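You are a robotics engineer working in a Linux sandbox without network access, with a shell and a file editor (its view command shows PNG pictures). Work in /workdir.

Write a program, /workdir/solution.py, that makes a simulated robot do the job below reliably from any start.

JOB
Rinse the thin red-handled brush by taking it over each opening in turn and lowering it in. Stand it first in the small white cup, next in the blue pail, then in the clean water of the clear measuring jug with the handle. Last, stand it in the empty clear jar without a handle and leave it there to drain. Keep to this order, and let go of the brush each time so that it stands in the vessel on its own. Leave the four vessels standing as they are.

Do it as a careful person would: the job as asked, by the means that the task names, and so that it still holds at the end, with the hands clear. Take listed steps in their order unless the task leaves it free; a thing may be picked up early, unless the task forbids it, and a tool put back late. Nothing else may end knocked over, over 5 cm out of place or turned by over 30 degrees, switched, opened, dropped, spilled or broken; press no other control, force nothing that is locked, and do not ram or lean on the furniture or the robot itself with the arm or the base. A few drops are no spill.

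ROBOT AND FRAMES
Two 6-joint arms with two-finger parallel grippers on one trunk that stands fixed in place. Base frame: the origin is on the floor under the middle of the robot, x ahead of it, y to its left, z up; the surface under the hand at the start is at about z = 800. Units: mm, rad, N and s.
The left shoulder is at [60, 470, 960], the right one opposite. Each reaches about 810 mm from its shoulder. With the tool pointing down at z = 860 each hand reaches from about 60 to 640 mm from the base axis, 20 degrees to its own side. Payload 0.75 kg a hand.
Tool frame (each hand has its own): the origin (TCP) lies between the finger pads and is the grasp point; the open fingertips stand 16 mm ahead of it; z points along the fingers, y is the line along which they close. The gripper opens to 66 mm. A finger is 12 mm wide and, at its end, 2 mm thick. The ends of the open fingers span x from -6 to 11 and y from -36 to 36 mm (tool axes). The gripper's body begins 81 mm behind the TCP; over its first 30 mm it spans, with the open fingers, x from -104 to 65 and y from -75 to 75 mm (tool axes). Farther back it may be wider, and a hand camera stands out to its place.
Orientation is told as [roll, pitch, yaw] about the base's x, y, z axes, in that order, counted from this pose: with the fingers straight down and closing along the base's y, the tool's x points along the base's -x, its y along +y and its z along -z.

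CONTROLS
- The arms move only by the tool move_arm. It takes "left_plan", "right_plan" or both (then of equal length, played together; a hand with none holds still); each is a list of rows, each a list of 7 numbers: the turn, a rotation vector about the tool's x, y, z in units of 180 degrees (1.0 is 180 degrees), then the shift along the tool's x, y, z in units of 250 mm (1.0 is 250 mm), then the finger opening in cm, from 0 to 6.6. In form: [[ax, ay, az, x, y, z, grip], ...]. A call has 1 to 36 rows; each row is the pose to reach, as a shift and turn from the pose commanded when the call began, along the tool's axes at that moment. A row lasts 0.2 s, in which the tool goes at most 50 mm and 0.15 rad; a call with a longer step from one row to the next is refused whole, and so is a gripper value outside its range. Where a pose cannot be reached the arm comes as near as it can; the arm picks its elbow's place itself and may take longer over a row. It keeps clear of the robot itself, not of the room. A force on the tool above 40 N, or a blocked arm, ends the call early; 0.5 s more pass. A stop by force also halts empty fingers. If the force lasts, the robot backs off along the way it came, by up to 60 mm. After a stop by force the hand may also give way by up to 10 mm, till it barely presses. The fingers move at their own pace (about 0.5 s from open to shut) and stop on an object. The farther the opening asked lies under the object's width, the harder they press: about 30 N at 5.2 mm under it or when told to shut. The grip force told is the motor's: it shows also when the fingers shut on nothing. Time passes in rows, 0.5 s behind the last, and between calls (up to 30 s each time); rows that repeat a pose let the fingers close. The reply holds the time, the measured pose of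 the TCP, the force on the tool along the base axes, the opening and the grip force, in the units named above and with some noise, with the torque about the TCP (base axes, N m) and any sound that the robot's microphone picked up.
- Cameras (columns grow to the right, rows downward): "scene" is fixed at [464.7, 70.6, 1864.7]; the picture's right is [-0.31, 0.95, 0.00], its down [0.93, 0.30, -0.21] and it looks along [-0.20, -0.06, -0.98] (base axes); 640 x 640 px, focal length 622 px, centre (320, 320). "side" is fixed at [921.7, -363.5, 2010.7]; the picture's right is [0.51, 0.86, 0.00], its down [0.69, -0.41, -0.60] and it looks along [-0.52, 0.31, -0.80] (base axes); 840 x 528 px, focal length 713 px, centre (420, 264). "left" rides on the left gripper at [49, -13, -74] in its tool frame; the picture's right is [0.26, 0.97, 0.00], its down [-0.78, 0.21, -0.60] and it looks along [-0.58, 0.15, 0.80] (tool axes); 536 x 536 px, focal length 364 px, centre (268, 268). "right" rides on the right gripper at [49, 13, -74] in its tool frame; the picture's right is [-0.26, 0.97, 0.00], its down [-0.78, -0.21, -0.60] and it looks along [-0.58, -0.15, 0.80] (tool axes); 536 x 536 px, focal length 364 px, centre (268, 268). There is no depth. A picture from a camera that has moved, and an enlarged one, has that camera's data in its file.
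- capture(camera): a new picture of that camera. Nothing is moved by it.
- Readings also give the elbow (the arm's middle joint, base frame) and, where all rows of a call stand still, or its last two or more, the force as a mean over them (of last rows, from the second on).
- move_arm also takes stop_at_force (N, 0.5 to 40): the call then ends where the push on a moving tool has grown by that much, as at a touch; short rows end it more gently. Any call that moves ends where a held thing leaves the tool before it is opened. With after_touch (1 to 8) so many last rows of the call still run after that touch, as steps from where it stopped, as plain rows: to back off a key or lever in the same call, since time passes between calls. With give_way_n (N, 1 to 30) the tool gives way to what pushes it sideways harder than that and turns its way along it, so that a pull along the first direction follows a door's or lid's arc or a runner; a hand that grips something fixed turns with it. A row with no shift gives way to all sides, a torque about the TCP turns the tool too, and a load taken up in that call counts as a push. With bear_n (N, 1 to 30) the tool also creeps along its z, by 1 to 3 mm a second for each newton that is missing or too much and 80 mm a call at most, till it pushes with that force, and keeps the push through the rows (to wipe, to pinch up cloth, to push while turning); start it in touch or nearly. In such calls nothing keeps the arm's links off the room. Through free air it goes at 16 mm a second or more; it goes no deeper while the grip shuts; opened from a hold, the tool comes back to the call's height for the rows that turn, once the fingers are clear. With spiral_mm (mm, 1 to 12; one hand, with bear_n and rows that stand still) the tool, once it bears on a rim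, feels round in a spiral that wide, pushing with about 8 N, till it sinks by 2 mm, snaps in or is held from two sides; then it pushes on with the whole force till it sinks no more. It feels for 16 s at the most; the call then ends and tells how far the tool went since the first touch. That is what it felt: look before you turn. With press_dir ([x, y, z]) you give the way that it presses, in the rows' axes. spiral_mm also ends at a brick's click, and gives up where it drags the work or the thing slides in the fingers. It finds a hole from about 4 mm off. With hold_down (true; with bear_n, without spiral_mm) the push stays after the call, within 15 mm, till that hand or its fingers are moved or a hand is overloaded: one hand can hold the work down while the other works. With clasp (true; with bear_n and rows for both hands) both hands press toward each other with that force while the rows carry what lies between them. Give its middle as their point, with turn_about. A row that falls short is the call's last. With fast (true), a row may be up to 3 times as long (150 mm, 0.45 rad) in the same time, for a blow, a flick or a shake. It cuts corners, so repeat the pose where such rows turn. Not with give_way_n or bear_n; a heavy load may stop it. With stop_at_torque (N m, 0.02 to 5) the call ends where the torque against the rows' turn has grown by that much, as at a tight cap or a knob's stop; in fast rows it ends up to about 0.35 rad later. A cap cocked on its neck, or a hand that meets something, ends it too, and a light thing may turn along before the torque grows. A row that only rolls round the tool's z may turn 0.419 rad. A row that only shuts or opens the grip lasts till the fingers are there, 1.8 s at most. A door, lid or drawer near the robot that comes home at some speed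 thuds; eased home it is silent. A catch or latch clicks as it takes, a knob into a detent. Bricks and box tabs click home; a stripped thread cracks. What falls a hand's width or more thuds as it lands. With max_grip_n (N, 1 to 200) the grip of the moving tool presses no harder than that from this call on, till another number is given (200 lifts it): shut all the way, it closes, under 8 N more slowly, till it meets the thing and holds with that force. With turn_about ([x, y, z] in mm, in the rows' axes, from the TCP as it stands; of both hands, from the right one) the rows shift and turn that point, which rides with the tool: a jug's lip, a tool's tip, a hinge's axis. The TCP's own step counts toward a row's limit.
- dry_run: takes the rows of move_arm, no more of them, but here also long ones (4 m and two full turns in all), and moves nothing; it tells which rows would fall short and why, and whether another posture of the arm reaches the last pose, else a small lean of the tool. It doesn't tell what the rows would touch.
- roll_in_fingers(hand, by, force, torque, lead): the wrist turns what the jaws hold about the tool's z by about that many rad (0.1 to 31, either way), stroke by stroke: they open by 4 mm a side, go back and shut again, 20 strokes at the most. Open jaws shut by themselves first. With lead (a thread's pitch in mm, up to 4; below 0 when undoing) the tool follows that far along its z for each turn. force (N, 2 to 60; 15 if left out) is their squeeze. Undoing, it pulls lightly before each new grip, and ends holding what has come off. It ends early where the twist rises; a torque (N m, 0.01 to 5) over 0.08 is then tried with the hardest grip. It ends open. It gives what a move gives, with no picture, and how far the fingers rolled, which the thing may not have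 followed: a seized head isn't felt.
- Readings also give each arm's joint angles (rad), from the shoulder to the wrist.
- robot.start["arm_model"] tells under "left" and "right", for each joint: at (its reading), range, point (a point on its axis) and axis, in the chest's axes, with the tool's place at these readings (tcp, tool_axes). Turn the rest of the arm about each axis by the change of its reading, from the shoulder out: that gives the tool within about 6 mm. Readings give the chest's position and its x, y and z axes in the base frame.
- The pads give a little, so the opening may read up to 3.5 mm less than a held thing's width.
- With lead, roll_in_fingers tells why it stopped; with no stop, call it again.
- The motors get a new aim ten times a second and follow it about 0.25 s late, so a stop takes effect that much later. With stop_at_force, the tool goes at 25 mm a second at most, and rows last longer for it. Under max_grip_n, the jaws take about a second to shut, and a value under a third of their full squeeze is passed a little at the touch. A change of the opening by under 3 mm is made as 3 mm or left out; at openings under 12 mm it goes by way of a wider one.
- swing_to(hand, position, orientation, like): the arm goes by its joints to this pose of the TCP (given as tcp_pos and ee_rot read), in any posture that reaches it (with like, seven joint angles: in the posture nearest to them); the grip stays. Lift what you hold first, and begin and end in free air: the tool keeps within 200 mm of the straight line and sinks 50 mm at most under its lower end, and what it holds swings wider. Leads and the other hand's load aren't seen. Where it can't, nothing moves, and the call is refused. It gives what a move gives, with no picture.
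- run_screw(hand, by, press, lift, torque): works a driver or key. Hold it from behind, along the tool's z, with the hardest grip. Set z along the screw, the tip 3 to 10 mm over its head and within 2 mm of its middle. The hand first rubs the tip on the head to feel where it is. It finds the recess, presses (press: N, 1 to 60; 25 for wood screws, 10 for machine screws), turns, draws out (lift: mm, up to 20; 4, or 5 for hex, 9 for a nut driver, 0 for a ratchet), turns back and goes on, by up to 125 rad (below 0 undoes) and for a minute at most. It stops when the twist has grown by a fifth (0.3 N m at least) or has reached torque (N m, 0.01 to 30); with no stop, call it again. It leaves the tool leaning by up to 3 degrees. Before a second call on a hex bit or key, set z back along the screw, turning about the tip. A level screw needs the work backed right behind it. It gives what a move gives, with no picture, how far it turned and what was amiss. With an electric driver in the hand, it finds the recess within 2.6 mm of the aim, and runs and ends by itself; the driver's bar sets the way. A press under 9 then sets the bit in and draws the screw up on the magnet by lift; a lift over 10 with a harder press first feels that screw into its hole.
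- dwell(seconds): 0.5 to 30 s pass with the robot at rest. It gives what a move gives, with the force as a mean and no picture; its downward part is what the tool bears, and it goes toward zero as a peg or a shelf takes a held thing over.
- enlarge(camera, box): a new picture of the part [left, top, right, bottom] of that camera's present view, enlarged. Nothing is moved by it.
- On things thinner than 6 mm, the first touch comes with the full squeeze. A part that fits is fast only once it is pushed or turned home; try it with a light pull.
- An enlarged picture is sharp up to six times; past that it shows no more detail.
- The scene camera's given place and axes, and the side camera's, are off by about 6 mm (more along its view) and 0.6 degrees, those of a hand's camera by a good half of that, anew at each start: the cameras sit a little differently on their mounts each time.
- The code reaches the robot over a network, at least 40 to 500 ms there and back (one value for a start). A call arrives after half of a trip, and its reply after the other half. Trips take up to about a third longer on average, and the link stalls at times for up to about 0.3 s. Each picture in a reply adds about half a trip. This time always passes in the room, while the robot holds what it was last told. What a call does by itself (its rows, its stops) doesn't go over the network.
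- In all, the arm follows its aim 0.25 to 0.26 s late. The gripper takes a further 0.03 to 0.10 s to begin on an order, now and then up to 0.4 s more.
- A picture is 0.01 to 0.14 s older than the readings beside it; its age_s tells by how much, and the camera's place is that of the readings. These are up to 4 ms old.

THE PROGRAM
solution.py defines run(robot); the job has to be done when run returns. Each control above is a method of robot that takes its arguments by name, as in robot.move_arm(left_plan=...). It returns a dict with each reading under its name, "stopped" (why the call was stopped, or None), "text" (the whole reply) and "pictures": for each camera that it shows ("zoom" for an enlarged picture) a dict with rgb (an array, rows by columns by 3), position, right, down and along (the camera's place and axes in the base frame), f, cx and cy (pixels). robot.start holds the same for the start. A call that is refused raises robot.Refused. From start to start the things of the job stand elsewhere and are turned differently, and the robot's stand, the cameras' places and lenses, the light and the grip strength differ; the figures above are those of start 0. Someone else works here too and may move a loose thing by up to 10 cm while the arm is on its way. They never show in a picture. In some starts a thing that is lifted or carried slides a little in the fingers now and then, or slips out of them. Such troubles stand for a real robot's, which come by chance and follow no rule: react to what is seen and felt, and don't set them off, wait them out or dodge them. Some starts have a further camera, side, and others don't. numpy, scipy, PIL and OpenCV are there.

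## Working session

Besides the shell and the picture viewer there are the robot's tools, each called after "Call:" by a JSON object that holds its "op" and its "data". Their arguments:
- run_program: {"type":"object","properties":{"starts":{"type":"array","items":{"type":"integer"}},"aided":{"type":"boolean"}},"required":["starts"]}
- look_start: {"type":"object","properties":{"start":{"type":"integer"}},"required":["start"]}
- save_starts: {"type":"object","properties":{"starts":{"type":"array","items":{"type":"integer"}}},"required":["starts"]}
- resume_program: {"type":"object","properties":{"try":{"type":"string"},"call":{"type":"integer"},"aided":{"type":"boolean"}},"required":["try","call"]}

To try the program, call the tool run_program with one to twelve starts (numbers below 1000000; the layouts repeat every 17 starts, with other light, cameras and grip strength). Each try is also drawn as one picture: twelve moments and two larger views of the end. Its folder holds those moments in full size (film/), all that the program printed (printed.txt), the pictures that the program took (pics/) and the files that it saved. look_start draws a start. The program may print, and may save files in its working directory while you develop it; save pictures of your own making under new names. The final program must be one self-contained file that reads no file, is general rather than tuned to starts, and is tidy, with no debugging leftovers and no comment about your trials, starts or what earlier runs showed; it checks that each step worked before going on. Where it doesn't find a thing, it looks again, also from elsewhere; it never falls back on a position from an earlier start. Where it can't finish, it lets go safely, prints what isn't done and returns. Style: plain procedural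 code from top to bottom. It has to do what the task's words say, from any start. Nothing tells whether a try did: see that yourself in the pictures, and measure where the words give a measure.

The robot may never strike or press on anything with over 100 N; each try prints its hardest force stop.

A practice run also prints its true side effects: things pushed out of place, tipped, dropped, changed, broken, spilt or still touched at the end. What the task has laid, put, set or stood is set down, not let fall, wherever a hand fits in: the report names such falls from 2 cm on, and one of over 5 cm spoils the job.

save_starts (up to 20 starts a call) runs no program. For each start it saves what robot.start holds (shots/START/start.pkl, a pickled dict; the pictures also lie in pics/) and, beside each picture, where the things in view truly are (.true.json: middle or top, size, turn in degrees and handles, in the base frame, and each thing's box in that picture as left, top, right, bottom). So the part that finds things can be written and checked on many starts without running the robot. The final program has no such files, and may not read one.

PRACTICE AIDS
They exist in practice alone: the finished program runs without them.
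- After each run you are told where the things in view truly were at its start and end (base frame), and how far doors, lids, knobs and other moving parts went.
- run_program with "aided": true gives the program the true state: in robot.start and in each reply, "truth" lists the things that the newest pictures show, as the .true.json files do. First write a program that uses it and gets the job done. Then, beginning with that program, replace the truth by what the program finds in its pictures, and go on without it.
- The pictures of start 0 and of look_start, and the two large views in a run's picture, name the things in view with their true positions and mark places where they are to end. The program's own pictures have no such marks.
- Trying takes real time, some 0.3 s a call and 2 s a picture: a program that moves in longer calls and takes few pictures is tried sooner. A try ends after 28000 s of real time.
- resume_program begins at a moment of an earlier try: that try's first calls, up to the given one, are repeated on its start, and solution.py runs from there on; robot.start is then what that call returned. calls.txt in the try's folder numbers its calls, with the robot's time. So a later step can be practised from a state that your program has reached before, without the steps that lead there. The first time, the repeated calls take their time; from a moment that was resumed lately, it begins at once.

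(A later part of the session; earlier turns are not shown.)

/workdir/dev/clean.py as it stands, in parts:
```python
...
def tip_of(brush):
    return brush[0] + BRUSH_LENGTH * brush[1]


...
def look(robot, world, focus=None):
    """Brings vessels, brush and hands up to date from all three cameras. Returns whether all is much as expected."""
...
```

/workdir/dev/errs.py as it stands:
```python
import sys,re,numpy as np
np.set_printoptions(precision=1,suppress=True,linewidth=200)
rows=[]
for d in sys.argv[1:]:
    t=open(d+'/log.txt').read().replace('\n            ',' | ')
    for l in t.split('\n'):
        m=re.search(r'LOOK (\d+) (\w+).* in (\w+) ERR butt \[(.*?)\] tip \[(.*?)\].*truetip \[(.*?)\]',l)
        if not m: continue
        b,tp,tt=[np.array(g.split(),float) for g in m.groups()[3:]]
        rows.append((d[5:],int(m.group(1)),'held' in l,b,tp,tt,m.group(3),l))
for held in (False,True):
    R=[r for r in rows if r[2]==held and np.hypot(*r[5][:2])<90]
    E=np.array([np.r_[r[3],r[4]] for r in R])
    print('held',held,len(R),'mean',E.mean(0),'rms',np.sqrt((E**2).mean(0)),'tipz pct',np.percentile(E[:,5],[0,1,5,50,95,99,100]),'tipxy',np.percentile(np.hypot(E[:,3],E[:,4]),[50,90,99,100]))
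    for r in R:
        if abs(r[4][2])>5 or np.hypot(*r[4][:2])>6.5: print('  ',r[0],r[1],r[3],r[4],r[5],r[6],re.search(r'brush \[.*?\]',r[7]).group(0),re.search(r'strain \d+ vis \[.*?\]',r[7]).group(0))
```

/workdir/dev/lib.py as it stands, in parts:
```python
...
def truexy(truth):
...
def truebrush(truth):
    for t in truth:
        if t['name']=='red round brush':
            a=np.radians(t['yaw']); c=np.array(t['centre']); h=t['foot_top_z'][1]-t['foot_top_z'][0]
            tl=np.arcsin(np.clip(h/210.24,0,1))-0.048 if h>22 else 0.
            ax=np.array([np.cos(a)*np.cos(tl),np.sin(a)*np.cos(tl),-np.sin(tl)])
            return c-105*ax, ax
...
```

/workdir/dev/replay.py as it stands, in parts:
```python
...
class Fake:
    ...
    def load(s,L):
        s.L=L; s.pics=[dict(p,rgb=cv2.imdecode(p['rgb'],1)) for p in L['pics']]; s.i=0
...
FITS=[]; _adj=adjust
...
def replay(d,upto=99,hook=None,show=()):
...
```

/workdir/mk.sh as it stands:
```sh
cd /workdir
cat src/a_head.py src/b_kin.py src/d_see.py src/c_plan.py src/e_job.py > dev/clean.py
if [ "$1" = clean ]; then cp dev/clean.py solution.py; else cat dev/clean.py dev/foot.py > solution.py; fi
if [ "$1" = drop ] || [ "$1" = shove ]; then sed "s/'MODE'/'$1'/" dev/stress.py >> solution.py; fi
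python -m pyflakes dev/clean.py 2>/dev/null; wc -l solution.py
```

```bash
cd /workdir; timeout 100 python dev/brief.py runs/023_start4050 | cut -c1-250 | head -34; timeout 100 python dev/brief.py runs/023_start4062 | cut -c1-250; timeout 100 python dev/brief.py runs/023_start4039 | cut -c1-220; grep -c "HARNESS DROP" runs/023_*/log.txt; grep -l "held thing left" runs/023_*/log.txt; python dev/errs.py runs/023_*
```

```text
##### runs/023_start4050
 0 0.0 HARNESS [1, 14] []
 8 13.3 survey True t12.6
 8 13.3 plan_pick cup: right station 92 angle 68 roll 180 t6.4
 32 77.1 feel_down ends [0.5 -1.4 1.7] 
 33 78.3 HARNESS DROP at held move 1 tcp [353.8, -240.0, 836.2]
 34 81.6 STOPPED move_arm harness drop | clock: 81.6 left_tcp_pos: [400.3, 303.1, 1167.6] left_ee_rot: [0.028, -0.606, -1.537] le
 40 89.8 slide_to True err [1. 2.1 5.9] 0.9 deg F [-1. 1. -11.] 
 40 89.8 transfer =========== cup None t31.6
 48 101.2 survey True t2.9
 48 101.2 plan_pick cup: right station 92 angle 68 roll 180 t7.5
 72 158.1 feel_down ends [0.9 0.6 2. ] 
 79 165.0 plan_stance cup: [330. 6. 195.] 
102 202.7 transfer =========== cup True t46.7
102 202.7 plan_pick pail: right station 55 angle 75 roll 180 t1.7
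128 245.6 plan_stance pail: [120. 18. 150.] 
152 286.3 transfer =========== pail True t36.7
152 286.3 plan_pick jug: left station 75 angle -35 roll 0 
182 337.6 plan_stance jug: [210. 18. 0.] 
182 337.6 HARNESS DROP at held move 14 tcp [403.9, 171.4, 1119.1]
183 346.8 STOPPED move_arm harness drop | clock: 346.8 left_tcp_pos: [403.9, 171.4, 1119.1] left_ee_rot: [-0.227, 0.039, 0.087] le
183 346.8 travel left False q [-0.5 0.3 1.1 -0.2 1.9 -1.2] err [8.7 -47.2 8.7] margin 14 
187 347.9 LOOK 27 False brush [19, 0, 35] others [-92, -19, 48] strain 6 vis [766 751 422] seen pail,jug,jar | tip [372.2 -23.3 804.6] lean 90 in None ERR butt [-0.7 -1.3 -0.6] tip [-2.1 1.2 -0.4] truetip [-97.8 36.1 5. ]
189 354.5 slide_to True err [-3.4 5. 6.7] 0.9 deg F [-22. 14. -22.] 
189 354.5 transfer =========== jug None t21.8
195 360.5 survey True t3.4
195 360.5 plan_pick jug: None 
195 360.5 plan_pick pail: None 
195 360.5 plan_pick cup: None 
195 360.5 plan_pick None: None t1.1
195 360.5 transfer =========== jug None t22.5
199 387.6 survey True t3.0
199 387.6 plan_pick jug: None 
199 387.6 plan_pick pail: None 
##### runs/023_start4062
 0 0.0 HARNESS [8, 27] []
 8 13.3 survey True t12.6
 8 13.3 plan_pick cup: right station 90 angle -55 roll 0 t6.6
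 32 78.2 slide_to True err [-0.2 0.5 5.5] 0.5 deg F [-6. -6. 13.] 
 33 79.8 feel_down ends [-1.2 0.9 0. ] 
 40 87.1 plan_stance cup: [180. 6. 315.] 
 64 128.8 transfer =========== cup True t47.0
 64 128.8 plan_pick pail: left station 55 angle 35 roll 255 t2.4
 87 180.6 slide_to True err [0.5 0.2 -7.3] 0.9 deg F [-1. 0. -9.] 
 92 184.1 plan_stance pail: [105. 18. 180.] 
 92 184.1 HARNESS DROP at held move 8 tcp [415.9, -54.5, 1128.6]
 93 192.6 STOPPED move_arm harness drop | clock: 192.6 left_tcp_pos: [415.9, -54.5, 1128.6] left_ee_rot: [0.487, -0.677, -1.647] l
 93 192.6 travel left False q [-0.6 0.5 0.8 -0.2 1.6 -2.4] err [-70.6 -213.2 62.4] margin 2 
 97 193.8 LOOK 14 False brush [0, 0, 0] others [-116] strain 2 vis [634 907 0] seen cup,pail,jug,jar | left fix [-0.9 0.1 -0.6 -1.1 -0.1 -0.4]
 99 201.0 slide_to True err [-1.6 5.4 12.9] 1.7 deg F [16. -21. 12.] 
 99 201.0 transfer =========== pail None t25.0
106 209.2 LOOK 15 False brush [0, 0, 0] others [] strain 2 vis [962 907 838] seen cup,pail,jug,jar | left fix [1.2 -2.2 0.6 0.2 0.1 -0. ]
112 217.9 LOOK 16 False brush [0, 0, 0] others [] strain 4 vis [962 846 624] seen cup,pail,jug,jar | left fix [-3.1 2.8 -1.1 0. -0.3 0. ]
118 226.9 LOOK 17 False brush [0, 0, 0] others [] strain 5 vis [962 920 566] seen cup,pail,jug,jar | left fix [0.2 -4.7 0.6 0.3 -0.5 0.1]
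124 237.2 LOOK 18 False brush [0, 0, 0] others [] strain 2 vis [962 916 858] seen cup,pail,jug,jar | left fix [-0.8 1.6 1.3 -0.1 0. -0. ]
124 237.2 survey False t9.8
##### runs/023_start4039
 0 0.0 HARNESS [1, 14] []
 8 14.4 survey True t12.4
 8 14.4 plan_pick cup: right station 114 angle 80 roll 180 t7.9
 33 88.3 feel_down ends [3.7 1.5 0.9] 
 35 91.4 HARNESS DROP at held move 1 tcp [325.0, -262.3, 926.6]
 36 96.8 STOPPED move_arm harness drop | clock: 96.8 left_tcp_pos: [401.6, 292.1, 1150.8] left_ee_rot: [-0.023, -0.501, -1.515] l
 42 106.1 slide_to True err [-0.6 0.6 7.1] 0.9 deg F [1. 2. -9.] 
 42 106.1 transfer =========== cup None t32.1
 50 119.0 survey True t2.9
 50 119.0 plan_pick cup: right station 114 angle 80 roll 180 t4.7
 72 177.9 feel_down ends [7.3 4.7 14.1] 
 73 179.0 set_fingers right True 0.0 F [-2. -1. -10.] 
 75 182.6 transfer =========== cup None t23.8
 83 195.8 survey True t2.5
 83 195.8 plan_pick cup: right station 114 angle 80 roll 180 t6.6
108 261.8 feel_down ends [2.5 2. 2.8] 
115 269.4 plan_stance cup: [300. 6. 180.] 
138 313.0 transfer =========== cup True t45.9
138 313.0 plan_pick pail: right station 75 angle -55 roll 0 t3.1
166 373.0 plan_stance pail: [150. 6. 345.] 
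190 421.9 transfer =========== pail True t39.3
190 421.9 plan_pick jug: left station 10 angle 15 roll 0 t1.1
219 483.2 plan_stance jug: [150. 6. 60.] 
219 483.2 HARNESS DROP at held move 14 tcp [360.3, 39.9, 1120.3]
220 492.8 STOPPED move_arm harness drop | clock: 492.8 left_tcp_pos: [360.3, 39.9, 1120.3] left_ee_rot: [-0.419, -1.089, 0.054] le
220 492.8 travel left False q [-0.8 -0.3 1.7 0.4 1.1 -1.4] err [-21.8 -200.8 -45.1] margin 2 
224 494.1 LOOK 31 False brush [24, 12, 0] others [-59, 22, 28] strain 8 vis [904 782 0] seen cup,pail,jug,jar MOVED jug [-0.1 3.5] | tip [503.9 -20.6 804.6] lean 90 in None ERR butt [1.6 -0.5 -0.7] tip [1.1 -1.6 -0.4] tr
226 501.5 transfer =========== jug None t19.8
233 511.1 survey True t2.7
233 511.1 plan_pick jug: None 
233 511.1 plan_pick pail: right station 10 angle 80 roll 150 
256 564.3 feel_down ends [-0.4 1. 7.5] 
261 572.3 feel_down ends [-0.3 1.3 2.9] 
262 573.6 set_fingers right True 5.0 F [-0. -2. 6.] 
268 582.8 plan_stance pail: [135. 6. 165.] 
286 620.4 slide_to True err [-1.2 -0.2 -5.7] 0.9 deg F [-1. 2. -8.] 
291 624.5 transfer =========== jug pail t34.7
291 624.5 plan_pick jug: left station 10 angle -15 roll 0 
320 678.9 plan_stance jug: [165. 6. 0.] 
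343 719.4 transfer =========== jug True t25.0
343 719.4 plan_pick jar: left station 10 angle 15 roll 180 
369 766.2 plan_stance jar: [150. 18. 225.] 
393 805.7 transfer =========== jar True t20.4
400 817.7 survey True t2.4
runs/023_start4039/log.txt:2
runs/023_start4050/log.txt:2
runs/023_start4059/log.txt:2
runs/023_start4060/log.txt:1
runs/023_start4061/log.txt:1
runs/023_start4062/log.txt:1
runs/023_start4063/log.txt:2
runs/023_start4064/log.txt:1
runs/023_start4065/log.txt:0
runs/023_start4066/log.txt:1
runs/023_start4067/log.txt:1
runs/023_start4068/log.txt:2
held False 199 mean [-0.3 -0.  -1.6  0.6 -0.6 -0.8] rms [1.1 1.1 2.  1.4 1.6 1. ] tipz pct [-2.4 -2.2 -1.9 -0.7  0.2  0.5  0.6] tipxy [1.5 3.5 5.6 8.4]
   023_start4061 18 [ 2.  -3.9 -4.6] [ 6.3 -1.7 -0.1] [ 64.8 -17.2   3. ] pail brush [16, 16, 18] strain 9 vis [1025  858  923]
   023_start4061 32 [ 0.9  0.2 -4.2] [ 0.8 -8.4 -0.6] [ -8.4 -27.6   2.9] jar brush [46, 20, 22] strain 1 vis [1026  842  874]
held True 187 mean [-0.3  0.2 -1.2  0.5 -0.   0.3] rms [1.4 1.4 2.  1.8 1.9 1.6] tipz pct [-6.5 -4.5 -1.9  0.3  2.6  4.1  7.9] tipxy [ 1.9  3.7  6.7 14.1]
   023_start4050 20 [-1.4  4.6  0.8] [-0.7  0.4  5.1] [ 21.  -45.9  24.7] None brush [19, 24, 22] strain 12 vis [541 123 460]
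   023_start4059 38 [-0.6 -0.9 -0.3] [ -0.7 -14.1  -5.4] [ 3.7 35.3  3.5] jar brush [19, 15, 22] strain 4 vis [259 662 197]
   023_start4060 21 [-7.7  2.7  8.8] [-8.3 -1.7  7.9] [  4.4   0.9 149.6] None brush [11, 3, 18] strain 18 vis [458 898 381]
   023_start4067 39 [ 1.4 -0.6 -6.9] [ 0.7 -4.3 -6.5] [ 28.1 -14.6   3. ] jar brush [37, 10, 42] strain 5 vis [312 660 115]
```

```bash
cd /workdir && cat > dev/d6.py <<'EOF'
import sys
fs=sys.argv[1:]; sys.argv=sys.argv[:1]
exec(open('/workdir/dev/replay.py').read())
np.set_printoptions(precision=1)
for f in fs:
    L=pickle.load(open(f,'rb')); world=L['world']; d=os.path.dirname(f)
    tr=list(L['truth'].values()); tb,tx=truebrush(tr),truexy(tr); rb=Fake(None)
    rb.load(pickle.load(open(d+'/look01.pkl','rb'))); rb.start['pictures']=dict(zip(('scene','right','left'),rb.pics)); rb.load(L); FITS.clear()
    look(rb,world,L['focus']); print(f)
    for x in FITS:
        if x['brush'] is None: continue
        g=np.r_[np.median([x['places'][v]-tx[v] for v in tx],0),0]; b=x['brush']
        print('  ','*' if x['places'] is world['places'] else ' ',x['support'][:,4].round(),'ves',x['support'][:,:4].sum(1).round(),'strain %.0f'%x['strain'],b[0]-tb[0]-g,tip_of(b)-tip_of(tb)-g)
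EOF
timeout 300 python dev/d6.py runs/023_start4059/look3{7,8}.pkl runs/023_start4060/look2{0,1,2}.pkl runs/023_start4067/look3{8,9}.pkl; awk '$1>=62 && $1<=75 && $1 ~ /^[0-9]+$/ {p=1} $1>75 && $1 ~ /^[0-9]+$/ {p=0} p' runs/023_start4039/log.txt | cut -c1-200
```

```text
runs/023_start4059/look37.pkl
     [ 8. 17. 21.] ves [132. 212.  43.] strain 6 [-0.5 -1.7  2.4] [ 0.1 -1.9  2.4]
     [ 3. 23. 23.] ves [130. 226.  72.] strain 7 [-0.6  1.7 -2.1] [-1.6  2.9 -1.6]
   * [ 7. 24. 22.] ves [125. 215. 108.] strain 3 [-0.8 -0.8  0.1] [-1.5 -0.5  0.2]
     [22. 17. 17.] ves [125. 215. 107.] strain 4 [-0.8 -4.5 11.7] [  0.2 -19.7   5.9]
runs/023_start4059/look38.pkl
     [ 9. 12. 21.] ves [124. 223.  35.] strain 10 [ 0.2 -1.8  2.1] [-0.7 -4.6  0.9]
     [ 8. 15. 22.] ves [122. 218.  55.] strain 11 [-0.  -0.5 -1.4] [-1.9 -2.4 -2.2]
     [ 8. 14. 22.] ves [119. 225.  89.] strain 2 [-0.2 -1.1  0.1] [-1.3 -3.5 -0.9]
   * [19. 15. 22.] ves [119. 224.  89.] strain 5 [ 0.  -1.8 -0.3] [ -0.1 -15.   -5.4]
runs/023_start4060/look20.pkl
   * [12. 22. 34.] ves [240. 213.  55.] strain 6 [-1.4  0.3 -1.2] [-0.4 -0.6  0.1]
     [ 8. 22. 32.] ves [240. 214.  55.] strain 10 [-1.2  0.3 -1.4] [-0.1 -0.8  0.1]
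     [12. 24. 34.] ves [240. 214.  55.] strain 6 [-1.1  0.3 -1.4] [ 0.3 -0.6  0.3]
runs/023_start4060/look21.pkl
     [ 7. -5. 13.] ves [312. 327. 129.] strain 16 [-7.8  4.4 11.7] [-10.7  -2.9   7.7]
     [14. -7. 16.] ves [300. 335. 145.] strain 15 [-5.   2.5 10.2] [-5.  -2.7 10.2]
   * [11.  3. 18.] ves [305. 329. 153.] strain 19 [-7.5  2.2  8.8] [-8.1 -2.2  7.9]
     [ 12. -12.   7.] ves [305. 328. 153.] strain 7 [ 8.3  5.7 10.1] [-3.8 -4.7 -4.8]
runs/023_start4060/look22.pkl
     [15. 35. 19.] ves [217. 275.  38.] strain 11 [-1.3 -3.6 11.4] [ 0.3 -6.8 10.1]
     [22. 39. 19.] ves [215. 273.  61.] strain 13 [-0.2 -2.9  8.1] [ 1.  -4.3  7.7]
     [22. 38. 20.] ves [213. 273.  64.] strain 11 [-0.6 -3.7  9.5] [ 0.6 -5.2  9.1]
   * [30. 46. 18.] ves [213. 273.  64.] strain 11 [1.9 1.1 0.5] [ 3.3 -0.6  0. ]
runs/023_start4067/look38.pkl
     [33. 20. 42.] ves [145. 231.  30.] strain 5 [-1.7  1.9 -2.1] [ 1.3 -1.5 -0.7]
   * [36. 19. 41.] ves [150. 240.  21.] strain 5 [-1.1  1.8 -3.6] [ 2.7 -2.7 -1.9]
     [24. 18. 38.] ves [145. 239.  38.] strain 4 [-1.1  1.7 -2.5] [ 1.4 -0.8 -1.5]
     [24. 18. 38.] ves [145. 239.  38.] strain 4 [-1.1  1.7 -2.5] [ 1.4 -0.8 -1.5]
runs/023_start4067/look39.pkl
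     [33. 12. 42.] ves [150. 241.  26.] strain 3 [-0.8  0.6 -2.3] [ 1.6 -2.4 -1.1]
   * [37. 10. 42.] ves [160. 245.  25.] strain 5 [ 1.4 -0.4 -6.9] [ 0.7 -4.1 -6.5]
     [27.  8. 38.] ves [152. 243.  26.] strain 3 [-0.8  0.7 -3.5] [ 1.4 -2.9 -2.3]
     [34. -7. 37.] ves [157. 245.  30.] strain 4 [  4.7  -1.7 -19.2] [ -2.   -8.2 -19.9]
 62 154.9 LOOK 8 True t3.9 sup [[35, 162, 0, 0], [0, 0, 0, 0], [40, 111, 0, 36]] brush [48, 51, 44] others [143, 54] strain 7 vis [388   1 377] seen cup,pail,jar
            right fix [ 2.8  3.  -0.2 -0.2  0.6  0.1]
            tip [ 336.9 -165.   804.7] lean 90 in None ERR butt [-0.8  0.4 -0.7] tip [-1.4  0.4 -0.3] gauge [-4.7  0.6] truetip [-127.  -66.    5.]
 63 162.9 slide_to True err [0.8 1.3 1.4] 0.2 deg F [ 2. -0.  6.] 
 64 164.5 slide_to True err [-0.4  0.8 -0.3] 0.1 deg F [3. 2. 5.] 
 68 165.8 LOOK 9 True t3.8 sup [[37, 169, 0, 0], [0, 0, 0, 0], [36, 114, 0, 37]] brush [37, 51, 45] others [133, 59] strain 3 vis [393   0 362] seen cup,pail,jar
            right fix [ 1.4  1.3 -0.3 -0.3 -0.1 -0.1]
            tip [ 336.7 -165.5  804.7] lean 90 in None ERR butt [-0.7  0.3 -0.5] tip [-1.6  0.3 -0.3] gauge [-4.7  0.2] truetip [-127.  -66.    5.]
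 69 172.7 slide_to True err [4.8 2.3 3.4] 0.9 deg F [-7. -6.  5.] 
 70 174.5 slide_to True err [-0.1 -0.1 -0.2] 0.2 deg F [3. 0. 7.] 
 71 176.1 slide_to True err [3.6 2.4 3. ] 0.6 deg F [-10.  -6.   4.] 
 72 177.9 slide_to True err [3.7 2.3 4.1] 0.6 deg F [ 4.  2. -8.] 
 72 177.9 feel_down ends [ 7.3  4.7 14.1] 
 73 179.0 set_fingers right True 0.0 F [ -2.  -1. -10.] 
 75 182.6 slide_to True err [2.2 3.  2.7] 0.4 deg F [ -0.   2. -11.] 
 75 182.6 transfer =========== cup None t23.8
```

```bash
cd /workdir && sh mk.sh clean && python -m pyflakes solution.py; grep -n -E "open\(|pickle|truth|imwrite|time\.|print\(" solution.py; grep -n "#" solution.py; md5sum solution.py
```

```text
1210 solution.py
258:        print("A move was refused:", refusal)
1195:        print("Nothing done. Not found:", ", ".join(missing))
1208:            print("Done: the brush has stood in the cup, the pail and the jug, and is left in the jar.")
1210:    print("Not done: the brush has yet to be stood in the", ", ".join(ORDER[step:]))
20:# Heights above the table and radii in mm. "water" and "ears" (handle, wire loop) are (height, radius);
21:# "corner" is how far from the middle of the floor the bristles of a leaning brush come to rest.
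36:# The brush, measured from the butt of its handle.
53:# Choices for the planner. A pinch is a station along the brush and the angle between brush and fingers;
54:# a stance is the azimuth of the lean, the gap left to the rim and the roll of the hand round the brush.
61:# ---------------------------------------------------------------- geometry and kinematics
245:# ---------------------------------------------------------------- moving
364:# ---------------------------------------------------------------- pictures
365:# Pixels and directions in a picture are complex numbers: column + 1j * row.
476:# ---------------------------------------------------------------- outlines
566:# ---------------------------------------------------------------- fitting
841:        # Only the ends of the handle tell where the hand is along the brush, and a fit finds them only from nearby.
917:# ---------------------------------------------------------------- planning
1054:# ---------------------------------------------------------------- the job
1100:        # With the hand leaning sideways, only the lower finger is on the table, and it rises from it as it closes.
1197:    # A step counts once the brush is seen standing where it was set down. From an earlier vessel, the rinsing goes on anew.
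e68ea9ced92952c14b7a86becab9675e  solution.py
python3.13: No module named pyflakes
```

Call:
{"op": "run_program", "data": {"starts": [5000,5001,5002,5003,5004,5005,5006,5007,5008,5009,5010,5011]}}

```text
start 5000: the program ran to its end; ended at 387 s after 222 calls; force stops 0; side effects: none; picture: runs/024_start5000/film.png
truly, at the start (base frame, mm): red round brush middle [300.0, -220.0, 805.0], turned 90.0 degrees; mixing cup middle [396.0, -194.0, 836.0], turned 16.0 degrees; water pail middle [409.0, -36.0, 856.0], turned -179.0 degrees; measuring jug middle [430.0, 165.0, 872.0], turned 90.0 degrees; clear water jar middle [275.0, 113.0, 885.0], turned -3.0 degrees; pail's wire loop middle [416.0, -132.0, 898.0], turned to -0.0 degrees (shut 0.0, open 85.0)
truly, at the end (base frame, mm): red round brush middle [274.0, 102.0, 900.0], turned 65.0 degrees; mixing cup middle [396.0, -194.0, 836.0], turned 16.0 degrees; water pail middle [409.0, -36.0, 856.0], turned -179.0 degrees; measuring jug middle [430.0, 164.0, 872.0], turned 89.0 degrees; clear water jar middle [275.0, 113.0, 885.0], turned -3.0 degrees; hair dryer middle [591.0, -720.0, 835.0], turned 0.0 degrees; pail's wire loop middle [416.0, -132.0, 898.0], turned to -0.0 degrees (shut 0.0, open 85.0); hair dryer cord middle [385.0, -775.0, 807.0]
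truly, parts that move: pail's wire loop turns from 0 (shut) to 85 (open) degrees: -0 at the start, -0 to -0 on the way, -0 at the end
Done: the brush has stood in the cup, the pail and the jug, and is left in the jar.

start 5001: the program ran to its end; ended at 375 s after 216 calls; force stops 0; side effects: none; picture: runs/024_start5001/film.png
truly, at the start (base frame, mm): red round brush middle [350.0, -170.0, 805.0], turned 90.0 degrees; mixing cup middle [427.0, -288.0, 836.0], turned 154.0 degrees; water pail middle [468.0, 0.0, 856.0], turned 90.0 degrees; measuring jug middle [418.0, 301.0, 872.0], turned -33.0 degrees; clear water jar middle [330.0, 120.0, 885.0], turned 90.0 degrees; pail's wire loop middle [372.0, -5.0, 898.0], turned to -0.0 degrees (shut 0.0, open 85.0)
truly, at the end (base frame, mm): red round brush middle [321.0, 119.0, 900.0], turned 13.0 degrees; mixing cup middle [427.0, -288.0, 836.0], turned 155.0 degrees; water pail middle [468.0, 0.0, 856.0], turned 90.0 degrees; measuring jug middle [418.0, 301.0, 872.0], turned -33.0 degrees; clear water jar middle [330.0, 120.0, 885.0], turned 90.0 degrees; hair dryer middle [641.0, -670.0, 835.0], turned 0.0 degrees; hair dryer cord middle [434.0, -725.0, 807.0]
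truly, parts that move: pail's wire loop turns from 0 (shut) to 85 (open) degrees: -0 at the start, -0 to -0 on the way, -0 at the end; dryer switch slides from 0 (shut) to 13 (open) mm: 0 at the start, 0 to 0 on the way, 0 at the end
Done: the brush has stood in the cup, the pail and the jug, and is left in the jar.

start 5002: the program ran to its end; ended at 334 s after 219 calls; force stops 0; side effects: none; picture: runs/024_start5002/film.png
truly, at the start (base frame, mm): red round brush middle [350.0, -220.0, 805.0], turned 90.0 degrees; mixing cup middle [519.0, -214.0, 836.0], turned -55.0 degrees; water pail middle [468.0, -50.0, 856.0], turned 90.0 degrees; measuring jug middle [449.0, 237.0, 872.0], turned -91.0 degrees; clear water jar middle [306.0, 78.0, 885.0], turned 86.0 degrees; pail's wire loop middle [372.0, -55.0, 898.0], turned to -0.0 degrees (shut 0.0, open 85.0)
truly, at the end (base frame, mm): red round brush middle [308.0, 87.0, 900.0], turned -94.0 degrees; mixing cup middle [519.0, -214.0, 836.0], turned -55.0 degrees; water pail middle [468.0, -50.0, 856.0], turned 90.0 degrees; measuring jug middle [449.0, 238.0, 872.0], turned -90.0 degrees; clear water jar middle [306.0, 78.0, 885.0], turned 86.0 degrees
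truly, parts that move: pail's wire loop turns from 0 (shut) to 85 (open) degrees: -0 at the start, -0 to -0 on the way, -0 at the end; dryer switch slides from 0 (shut) to 13 (open) mm: 0 at the start, 0 to 0 on the way, 0 at the end
Done: the brush has stood in the cup, the pail and the jug, and is left in the jar.

start 5003: the program ran to its end; ended at 375 s after 225 calls; force stops 0; side effects: none; picture: runs/024_start5003/film.png
truly, at the start (base frame, mm): red round brush middle [350.0, -170.0, 805.0], turned 90.0 degrees; mixing cup middle [486.0, -231.0, 836.0], turned -20.0 degrees; water pail middle [468.0, 0.0, 856.0], turned 90.0 degrees; measuring jug middle [460.0, 312.0, 872.0], turned 53.0 degrees; clear water jar middle [330.0, 120.0, 885.0], turned 90.0 degrees; pail's wire loop middle [372.0, -5.0, 898.0], turned to -0.0 degrees (shut 0.0, open 85.0)
truly, at the end (base frame, mm): red round brush middle [323.0, 113.0, 900.0], turned 35.0 degrees; mixing cup middle [486.0, -231.0, 836.0], turned -20.0 degrees; water pail middle [468.0, 0.0, 856.0], turned 90.0 degrees; measuring jug middle [460.0, 312.0, 872.0], turned 53.0 degrees; clear water jar middle [330.0, 120.0, 885.0], turned 90.0 degrees; hair dryer middle [641.0, -670.0, 835.0], turned 0.0 degrees; hair dryer cord middle [434.0, -725.0, 807.0]
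truly, parts that move: pail's wire loop turns from 0 (shut) to 85 (open) degrees: -0 at the start, -0 to -0 on the way, -0 at the end; dryer switch slides from 0 (shut) to 13 (open) mm: 0 at the start, 0 to 0 on the way, 0 at the end
Done: the brush has stood in the cup, the pail and the jug, and is left in the jar.

start 5004: the program ran to its end; ended at 364 s after 222 calls; force stops 0; side effects: none; picture: runs/024_start5004/film.png
truly, at the start (base frame, mm): red round brush middle [400.0, -170.0, 805.0], turned 90.0 degrees; mixing cup middle [573.0, -299.0, 836.0], turned 108.0 degrees; water pail middle [518.0, 0.0, 856.0], turned 90.0 degrees; measuring jug middle [530.0, 215.0, 872.0], turned 90.0 degrees; clear water jar middle [387.0, 196.0, 885.0], turned -75.0 degrees; pail's wire loop middle [422.0, -5.0, 898.0], turned to -0.0 degrees (shut 0.0, open 85.0)
truly, at the end (base frame, mm): red round brush middle [398.0, 286.0, 899.0], turned 1.0 degrees; mixing cup middle [573.0, -298.0, 836.0], turned 108.0 degrees; water pail middle [518.0, 0.0, 856.0], turned 90.0 degrees; measuring jug middle [530.0, 215.0, 872.0], turned 90.0 degrees; clear water jar middle [407.0, 285.0, 885.0], turned -76.0 degrees; hair dryer cord middle [485.0, -725.0, 807.0]; dryer switch middle [653.0, -679.0, 855.0], slid to 0.0 (shut 0.0, open 13.0); hair dryer middle [691.0, -670.0, 835.0], turned 0.0 degrees; hair dryer plug middle [370.0, -898.0, 930.0], turned -180.0 degrees
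truly, parts that move: pail's wire loop turns from 0 (shut) to 85 (open) degrees: -0 at the start, -0 to -0 on the way, -0 at the end; dryer switch slides from 0 (shut) to 13 (open) mm: 0 at the start, 0 to 0 on the way, 0 at the end
Done: the brush has stood in the cup, the pail and the jug, and is left in the jar.

start 5005: the program ran to its end; ended at 408 s after 223 calls; force stops 0; side effects: none; picture: runs/024_start5005/film.png
truly, at the start (base frame, mm): red round brush middle [350.0, -170.0, 805.0], turned 90.0 degrees; mixing cup middle [414.0, -176.0, 836.0], turned 87.0 degrees; water pail middle [468.0, 0.0, 856.0], turned 90.0 degrees; measuring jug middle [425.0, 319.0, 872.0], turned -77.0 degrees; clear water jar middle [330.0, 120.0, 885.0], turned 90.0 degrees; pail's wire loop middle [372.0, -5.0, 898.0], turned to -0.0 degrees (shut 0.0, open 85.0)
truly, at the end (base frame, mm): red round brush middle [329.0, 110.0, 900.0], turned 102.0 degrees; mixing cup middle [414.0, -175.0, 836.0], turned 86.0 degrees; water pail middle [468.0, -1.0, 856.0], turned 90.0 degrees; measuring jug middle [425.0, 319.0, 872.0], turned -77.0 degrees; clear water jar middle [330.0, 120.0, 885.0], turned 90.0 degrees; hair dryer middle [641.0, -670.0, 835.0], turned 0.0 degrees; hair dryer cord middle [434.0, -725.0, 807.0]
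truly, parts that move: pail's wire loop turns from 0 (shut) to 85 (open) degrees: -0 at the start, -0 to -0 on the way, -0 at the end
Done: the brush has stood in the cup, the pail and the jug, and is left in the jar.

start 5006: the program ran to its end; ended at 409 s after 223 calls; force stops 0; side effects: none; picture: runs/024_start5006/film.png
truly, at the start (base frame, mm): red round brush middle [350.0, -170.0, 805.0], turned 90.0 degrees; mixing cup middle [442.0, -247.0, 836.0], turned -141.0 degrees; water pail middle [468.0, 0.0, 856.0], turned 90.0 degrees; measuring jug middle [430.0, 281.0, 872.0], turned 170.0 degrees; clear water jar middle [330.0, 120.0, 885.0], turned 90.0 degrees; pail's wire loop middle [372.0, -5.0, 898.0], turned to -0.0 degrees (shut 0.0, open 85.0)
truly, at the end (base frame, mm): red round brush middle [327.0, 112.0, 899.0], turned 63.0 degrees; mixing cup middle [440.0, -247.0, 836.0], turned -139.0 degrees; water pail middle [468.0, 0.0, 856.0], turned 90.0 degrees; measuring jug middle [430.0, 281.0, 872.0], turned 170.0 degrees; clear water jar middle [330.0, 120.0, 885.0], turned 90.0 degrees; hair dryer middle [641.0, -670.0, 835.0], turned 0.0 degrees; hair dryer cord middle [434.0, -725.0, 807.0]; hair dryer plug middle [320.0, -898.0, 930.0], turned 180.0 degrees
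truly, parts that move: pail's wire loop turns from 0 (shut) to 85 (open) degrees: -0 at the start, -0 to -0 on the way, -0 at the end; dryer switch slides from 0 (shut) to 13 (open) mm: 0 at the start, 0 to 0 on the way, 0 at the end
Done: the brush has stood in the cup, the pail and the jug, and is left in the jar.

start 5007: the program ran to its end; ended at 409 s after 229 calls; force stops 0; side effects: none; picture: runs/024_start5007/film.png
truly, at the start (base frame, mm): red round brush middle [350.0, -120.0, 805.0], turned 90.0 degrees; mixing cup middle [425.0, -185.0, 836.0], turned -128.0 degrees; water pail middle [468.0, 50.0, 856.0], turned 90.0 degrees; measuring jug middle [410.0, 337.0, 872.0], turned 146.0 degrees; clear water jar middle [314.0, 171.0, 885.0], turned 173.0 degrees; pail's wire loop middle [372.0, 45.0, 898.0], turned to -0.0 degrees (shut 0.0, open 85.0)
truly, at the end (base frame, mm): red round brush middle [313.0, 180.0, 900.0], turned -76.0 degrees; mixing cup middle [425.0, -185.0, 836.0], turned -129.0 degrees; water pail middle [468.0, 50.0, 856.0], turned 90.0 degrees; measuring jug middle [410.0, 337.0, 872.0], turned 146.0 degrees; clear water jar middle [314.0, 171.0, 885.0], turned 173.0 degrees; hair dryer cord middle [434.0, -675.0, 807.0]; hair dryer middle [641.0, -620.0, 835.0], turned 0.0 degrees; hair dryer plug middle [320.0, -848.0, 930.0], turned 180.0 degrees
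truly, parts that move: pail's wire loop turns from 0 (shut) to 85 (open) degrees: -0 at the start, -0 to -0 on the way, -0 at the end; dryer switch slides from 0 (shut) to 13 (open) mm: 0 at the start, 0 to 0 on the way, 0 at the end
Done: the brush has stood in the cup, the pail and the jug, and is left in the jar.

start 5008: the program ran to its end; ended at 471 s after 225 calls; force stops 0; side effects: none; picture: runs/024_start5008/film.png
truly, at the start (base frame, mm): red round brush middle [350.0, -270.0, 805.0], turned 90.0 degrees; mixing cup middle [438.0, -338.0, 836.0], turned -173.0 degrees; water pail middle [468.0, -100.0, 856.0], turned 90.0 degrees; measuring jug middle [483.0, 214.0, 872.0], turned 78.0 degrees; clear water jar middle [336.0, 130.0, 885.0], turned -3.0 degrees; pail's wire loop middle [372.0, -105.0, 898.0], turned to -0.0 degrees (shut 0.0, open 85.0)
truly, at the end (base frame, mm): red round brush middle [328.0, 135.0, 900.0], turned -25.0 degrees; mixing cup middle [436.0, -338.0, 836.0], turned -170.0 degrees; water pail middle [468.0, -100.0, 856.0], turned 90.0 degrees; measuring jug middle [483.0, 214.0, 872.0], turned 78.0 degrees; clear water jar middle [336.0, 130.0, 885.0], turned -3.0 degrees
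truly, parts that move: pail's wire loop turns from 0 (shut) to 85 (open) degrees: -0 at the start, -0 to -0 on the way, -0 at the end; dryer switch slides from 0 (shut) to 13 (open) mm: 0 at the start, 0 to 0 on the way, 0 at the end
Done: the brush has stood in the cup, the pail and the jug, and is left in the jar.

start 5009: the program ran to its end; ended at 454 s after 226 calls; force stops 0; side effects: none; picture: runs/024_start5009/film.png
truly, at the start (base frame, mm): red round brush middle [300.0, -120.0, 805.0], turned 90.0 degrees; mixing cup middle [478.0, -215.0, 836.0], turned 33.0 degrees; water pail middle [418.0, 50.0, 856.0], turned 90.0 degrees; measuring jug middle [430.0, 265.0, 872.0], turned 90.0 degrees; clear water jar middle [270.0, 232.0, 885.0], turned -148.0 degrees; pail's wire loop middle [322.0, 45.0, 898.0], turned to -0.0 degrees (shut 0.0, open 85.0)
truly, at the end (base frame, mm): red round brush middle [267.0, 222.0, 900.0], turned 77.0 degrees; mixing cup middle [478.0, -215.0, 836.0], turned 33.0 degrees; water pail middle [418.0, 50.0, 856.0], turned 90.0 degrees; measuring jug middle [430.0, 265.0, 872.0], turned 90.0 degrees; clear water jar middle [270.0, 232.0, 885.0], turned -148.0 degrees; hair dryer middle [591.0, -620.0, 835.0], turned 0.0 degrees; hair dryer cord middle [384.0, -675.0, 807.0]; hair dryer plug middle [270.0, -848.0, 930.0], turned 180.0 degrees
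truly, parts that move: pail's wire loop turns from 0 (shut) to 85 (open) degrees: -0 at the start, -0 to -0 on the way, -0 at the end; dryer switch slides from 0 (shut) to 13 (open) mm: 0 at the start, 0 to 0 on the way, 0 at the end
Done: the brush has stood in the cup, the pail and the jug, and is left in the jar.

start 5010: the program ran to its end; ended at 372 s after 223 calls; force stops 0; side effects: none; picture: runs/024_start5010/film.png
truly, at the start (base frame, mm): red round brush middle [400.0, -170.0, 805.0], turned 90.0 degrees; mixing cup middle [485.0, -244.0, 836.0], turned 126.0 degrees; water pail middle [518.0, 0.0, 856.0], turned 90.0 degrees; measuring jug middle [518.0, 254.0, 872.0], turned -175.0 degrees; clear water jar middle [380.0, 120.0, 885.0], turned 90.0 degrees; pail's wire loop middle [422.0, -5.0, 898.0], turned to -0.0 degrees (shut 0.0, open 85.0)
truly, at the end (base frame, mm): red round brush middle [376.0, 126.0, 900.0], turned -76.0 degrees; mixing cup middle [484.0, -245.0, 836.0], turned 128.0 degrees; water pail middle [518.0, 0.0, 856.0], turned 90.0 degrees; measuring jug middle [518.0, 254.0, 872.0], turned -175.0 degrees; clear water jar middle [380.0, 118.0, 885.0], turned 90.0 degrees; hair dryer cord middle [484.0, -725.0, 807.0]; hair dryer middle [691.0, -670.0, 835.0], turned 0.0 degrees
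truly, parts that move: pail's wire loop turns from 0 (shut) to 85 (open) degrees: -0 at the start, -0 to -0 on the way, -0 at the end; dryer switch slides from 0 (shut) to 13 (open) mm: 0 at the start, 0 to 0 on the way, 0 at the end
Done: the brush has stood in the cup, the pail and the jug, and is left in the jar.

start 5011: the program ran to its end; ended at 337 s after 224 calls; force stops 0; side effects: none; picture: runs/024_start5011/film.png
truly, at the start (base frame, mm): red round brush middle [350.0, -120.0, 805.0], turned 90.0 degrees; mixing cup middle [434.0, -88.0, 836.0], turned 9.0 degrees; water pail middle [468.0, 50.0, 856.0], turned 90.0 degrees; measuring jug middle [491.0, 343.0, 872.0], turned 97.0 degrees; clear water jar middle [321.0, 233.0, 885.0], turned -3.0 degrees; pail's wire loop middle [372.0, 45.0, 898.0], turned to -0.0 degrees (shut 0.0, open 85.0)
truly, at the end (base frame, mm): red round brush middle [323.0, 226.0, 899.0], turned 90.0 degrees; mixing cup middle [434.0, -88.0, 836.0], turned 9.0 degrees; water pail middle [468.0, 50.0, 856.0], turned 90.0 degrees; measuring jug middle [491.0, 343.0, 872.0], turned 97.0 degrees; clear water jar middle [321.0, 233.0, 885.0], turned -3.0 degrees; hair dryer cord middle [434.0, -675.0, 807.0]; hair dryer middle [641.0, -620.0, 835.0], turned 0.0 degrees; hair dryer plug middle [320.0, -848.0, 930.0], turned 180.0 degrees
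truly, parts that move: pail's wire loop turns from 0 (shut) to 85 (open) degrees: -0 at the start, -0 to -0 on the way, -0 at the end
Done: the brush has stood in the cup, the pail and the jug, and is left in the jar.
```

```bash
cd /workdir; md5sum solution.py; wc -l solution.py; ls runs | tail -15; ls runs/024_start5004; head -60 runs/024_start5004/calls.txt; ls runs/024_start5004/pics | head -80
```

```text
e68ea9ced92952c14b7a86becab9675e  solution.py
1210 solution.py
023_start4066
023_start4067
023_start4068
024_start5000
024_start5001
024_start5002
024_start5003
024_start5004
024_start5005
024_start5006
024_start5007
024_start5008
024_start5009
024_start5010
024_start5011
calls.txt
film
film.png
pics
printed.txt
solution.py
1 4.3 s move_arm
2 4.5 s capture
3 10.1 s move_arm
4 10.3 s capture
5 12.5 s dwell
6 12.7 s capture
7 13.4 s capture
8 13.9 s capture
9 30.1 s move_arm
10 31.3 s dwell
11 31.5 s capture
12 32.1 s capture
13 32.6 s capture
14 35.0 s move_arm
15 38.9 s move_arm
16 40.1 s dwell
17 40.4 s enlarge
18 41.0 s capture
19 41.5 s enlarge
20 45.5 s move_arm
21 46.8 s dwell
22 47.0 s enlarge
23 47.6 s capture
24 48.1 s enlarge
25 51.1 s move_arm
26 52.6 s move_arm
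27 54.2 s move_arm
28 55.7 s move_arm
29 57.2 s move_arm
30 58.8 s move_arm
31 60.3 s move_arm
32 62.2 s move_arm
33 63.4 s move_arm
34 65.3 s move_arm
35 68.4 s move_arm
36 69.7 s dwell
37 69.9 s enlarge
38 70.5 s capture
39 71.1 s enlarge
40 72.6 s capture
41 78.4 s move_arm
42 79.7 s dwell
43 79.9 s enlarge
44 80.5 s capture
45 81.0 s enlarge
46 84.5 s move_arm
47 87.9 s move_arm
48 89.1 s dwell
49 89.3 s enlarge
50 89.9 s capture
51 90.5 s enlarge
52 94.7 s move_arm
53 95.9 s dwell
54 96.1 s enlarge
55 96.8 s capture
56 97.3 s enlarge
57 101.0 s move_arm
58 103.4 s move_arm
59 106.1 s dwell
60 107.3 s dwell
000_left.json
000_left.png
000_right.json
000_right.png
000_scene.json
000_scene.png
000_side.json
000_side.png
002_right.json
002_right.png
005_left.json
005_left.png
007_scene.json
007_scene.png
008_right.json
008_right.png
009_left.json
009_left.png
013_scene.json
013_scene.png
014_right.json
014_right.png
015_left.json
015_left.png
020_zoom.json
020_zoom.png
021_right.json
021_right.png
022_zoom.json
022_zoom.png
026_zoom.json
026_zoom.png
027_right.json
027_right.png
028_zoom.json
028_zoom.png
045_zoom.json
045_zoom.png
046_right.json
046_right.png
047_zoom.json
047_zoom.png
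048_scene.json
048_scene.png
052_zoom.json
052_zoom.png
053_right.json
053_right.png
054_zoom.json
054_zoom.png
059_zoom.json
059_zoom.png
060_right.json
060_right.png
062_zoom.json
062_zoom.png
066_zoom.json
066_zoom.png
067_right.json
067_right.png
068_zoom.json
068_zoom.png
075_zoom.json
075_zoom.png
076_right.json
076_right.png
077_zoom.json
077_zoom.png
081_scene.json
081_scene.png
082_right.json
082_right.png
083_left.json
083_left.png
088_zoom.json
088_zoom.png
089_right.json
089_right.png
090_zoom.json
090_zoom.png
```

```bash
cd /workdir; cat dev/stands.py; for d in runs/024_start50*; do echo $d; cat $d/printed.txt; done
```

```text
# sheet of the raw pictures after each release: one row per run, per vessel the scene zoom and the best hand picture
import sys,re,pickle,cv2,numpy as np
rows=[]
for d in sys.argv[1:]:
    t=open(d+'/log.txt').read().split('\n'); n=0; tiles=[]
    for l in t:
        m=re.search(r'LOOK (\d+)',l)
        if m: n=int(m.group(1))
        m=re.search(r'transfer =+ (\w+) True',l)
        if m:
            D=pickle.load(open(f'{d}/look{n:02d}.pkl','rb'))
            im=cv2.imdecode(D['pics'][0]['rgb'],1)[...,::-1]
            im=np.ascontiguousarray(cv2.resize(im,(330,330),interpolation=cv2.INTER_AREA))
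            cv2.putText(im,d.split('start')[1]+' '+m.group(1),(4,16),0,0.55,(255,0,0),2)
            tiles.append(im)
    tiles+=[np.zeros((330,330,3),np.uint8)]*(5-len(tiles))
    rows.append(np.hstack(tiles[:5]))
cv2.imwrite('/workdir/dev/a.png',np.vstack(rows))
runs/024_start5000
Done: the brush has stood in the cup, the pail and the jug, and is left in the jar.
runs/024_start5001
Done: the brush has stood in the cup, the pail and the jug, and is left in the jar.
runs/024_start5002
Done: the brush has stood in the cup, the pail and the jug, and is left in the jar.
runs/024_start5003
Done: the brush has stood in the cup, the pail and the jug, and is left in the jar.
runs/024_start5004
Done: the brush has stood in the cup, the pail and the jug, and is left in the jar.
runs/024_start5005
Done: the brush has stood in the cup, the pail and the jug, and is left in the jar.
runs/024_start5006
Done: the brush has stood in the cup, the pail and the jug, and is left in the jar.
runs/024_start5007
Done: the brush has stood in the cup, the pail and the jug, and is left in the jar.
runs/024_start5008
Done: the brush has stood in the cup, the pail and the jug, and is left in the jar.
runs/024_start5009
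Done: the brush has stood in the cup, the pail and the jug, and is left in the jar.
runs/024_start5010
Done: the brush has stood in the cup, the pail and the jug, and is left in the jar.
runs/024_start5011
Done: the brush has stood in the cup, the pail and the jug, and is left in the jar.
```

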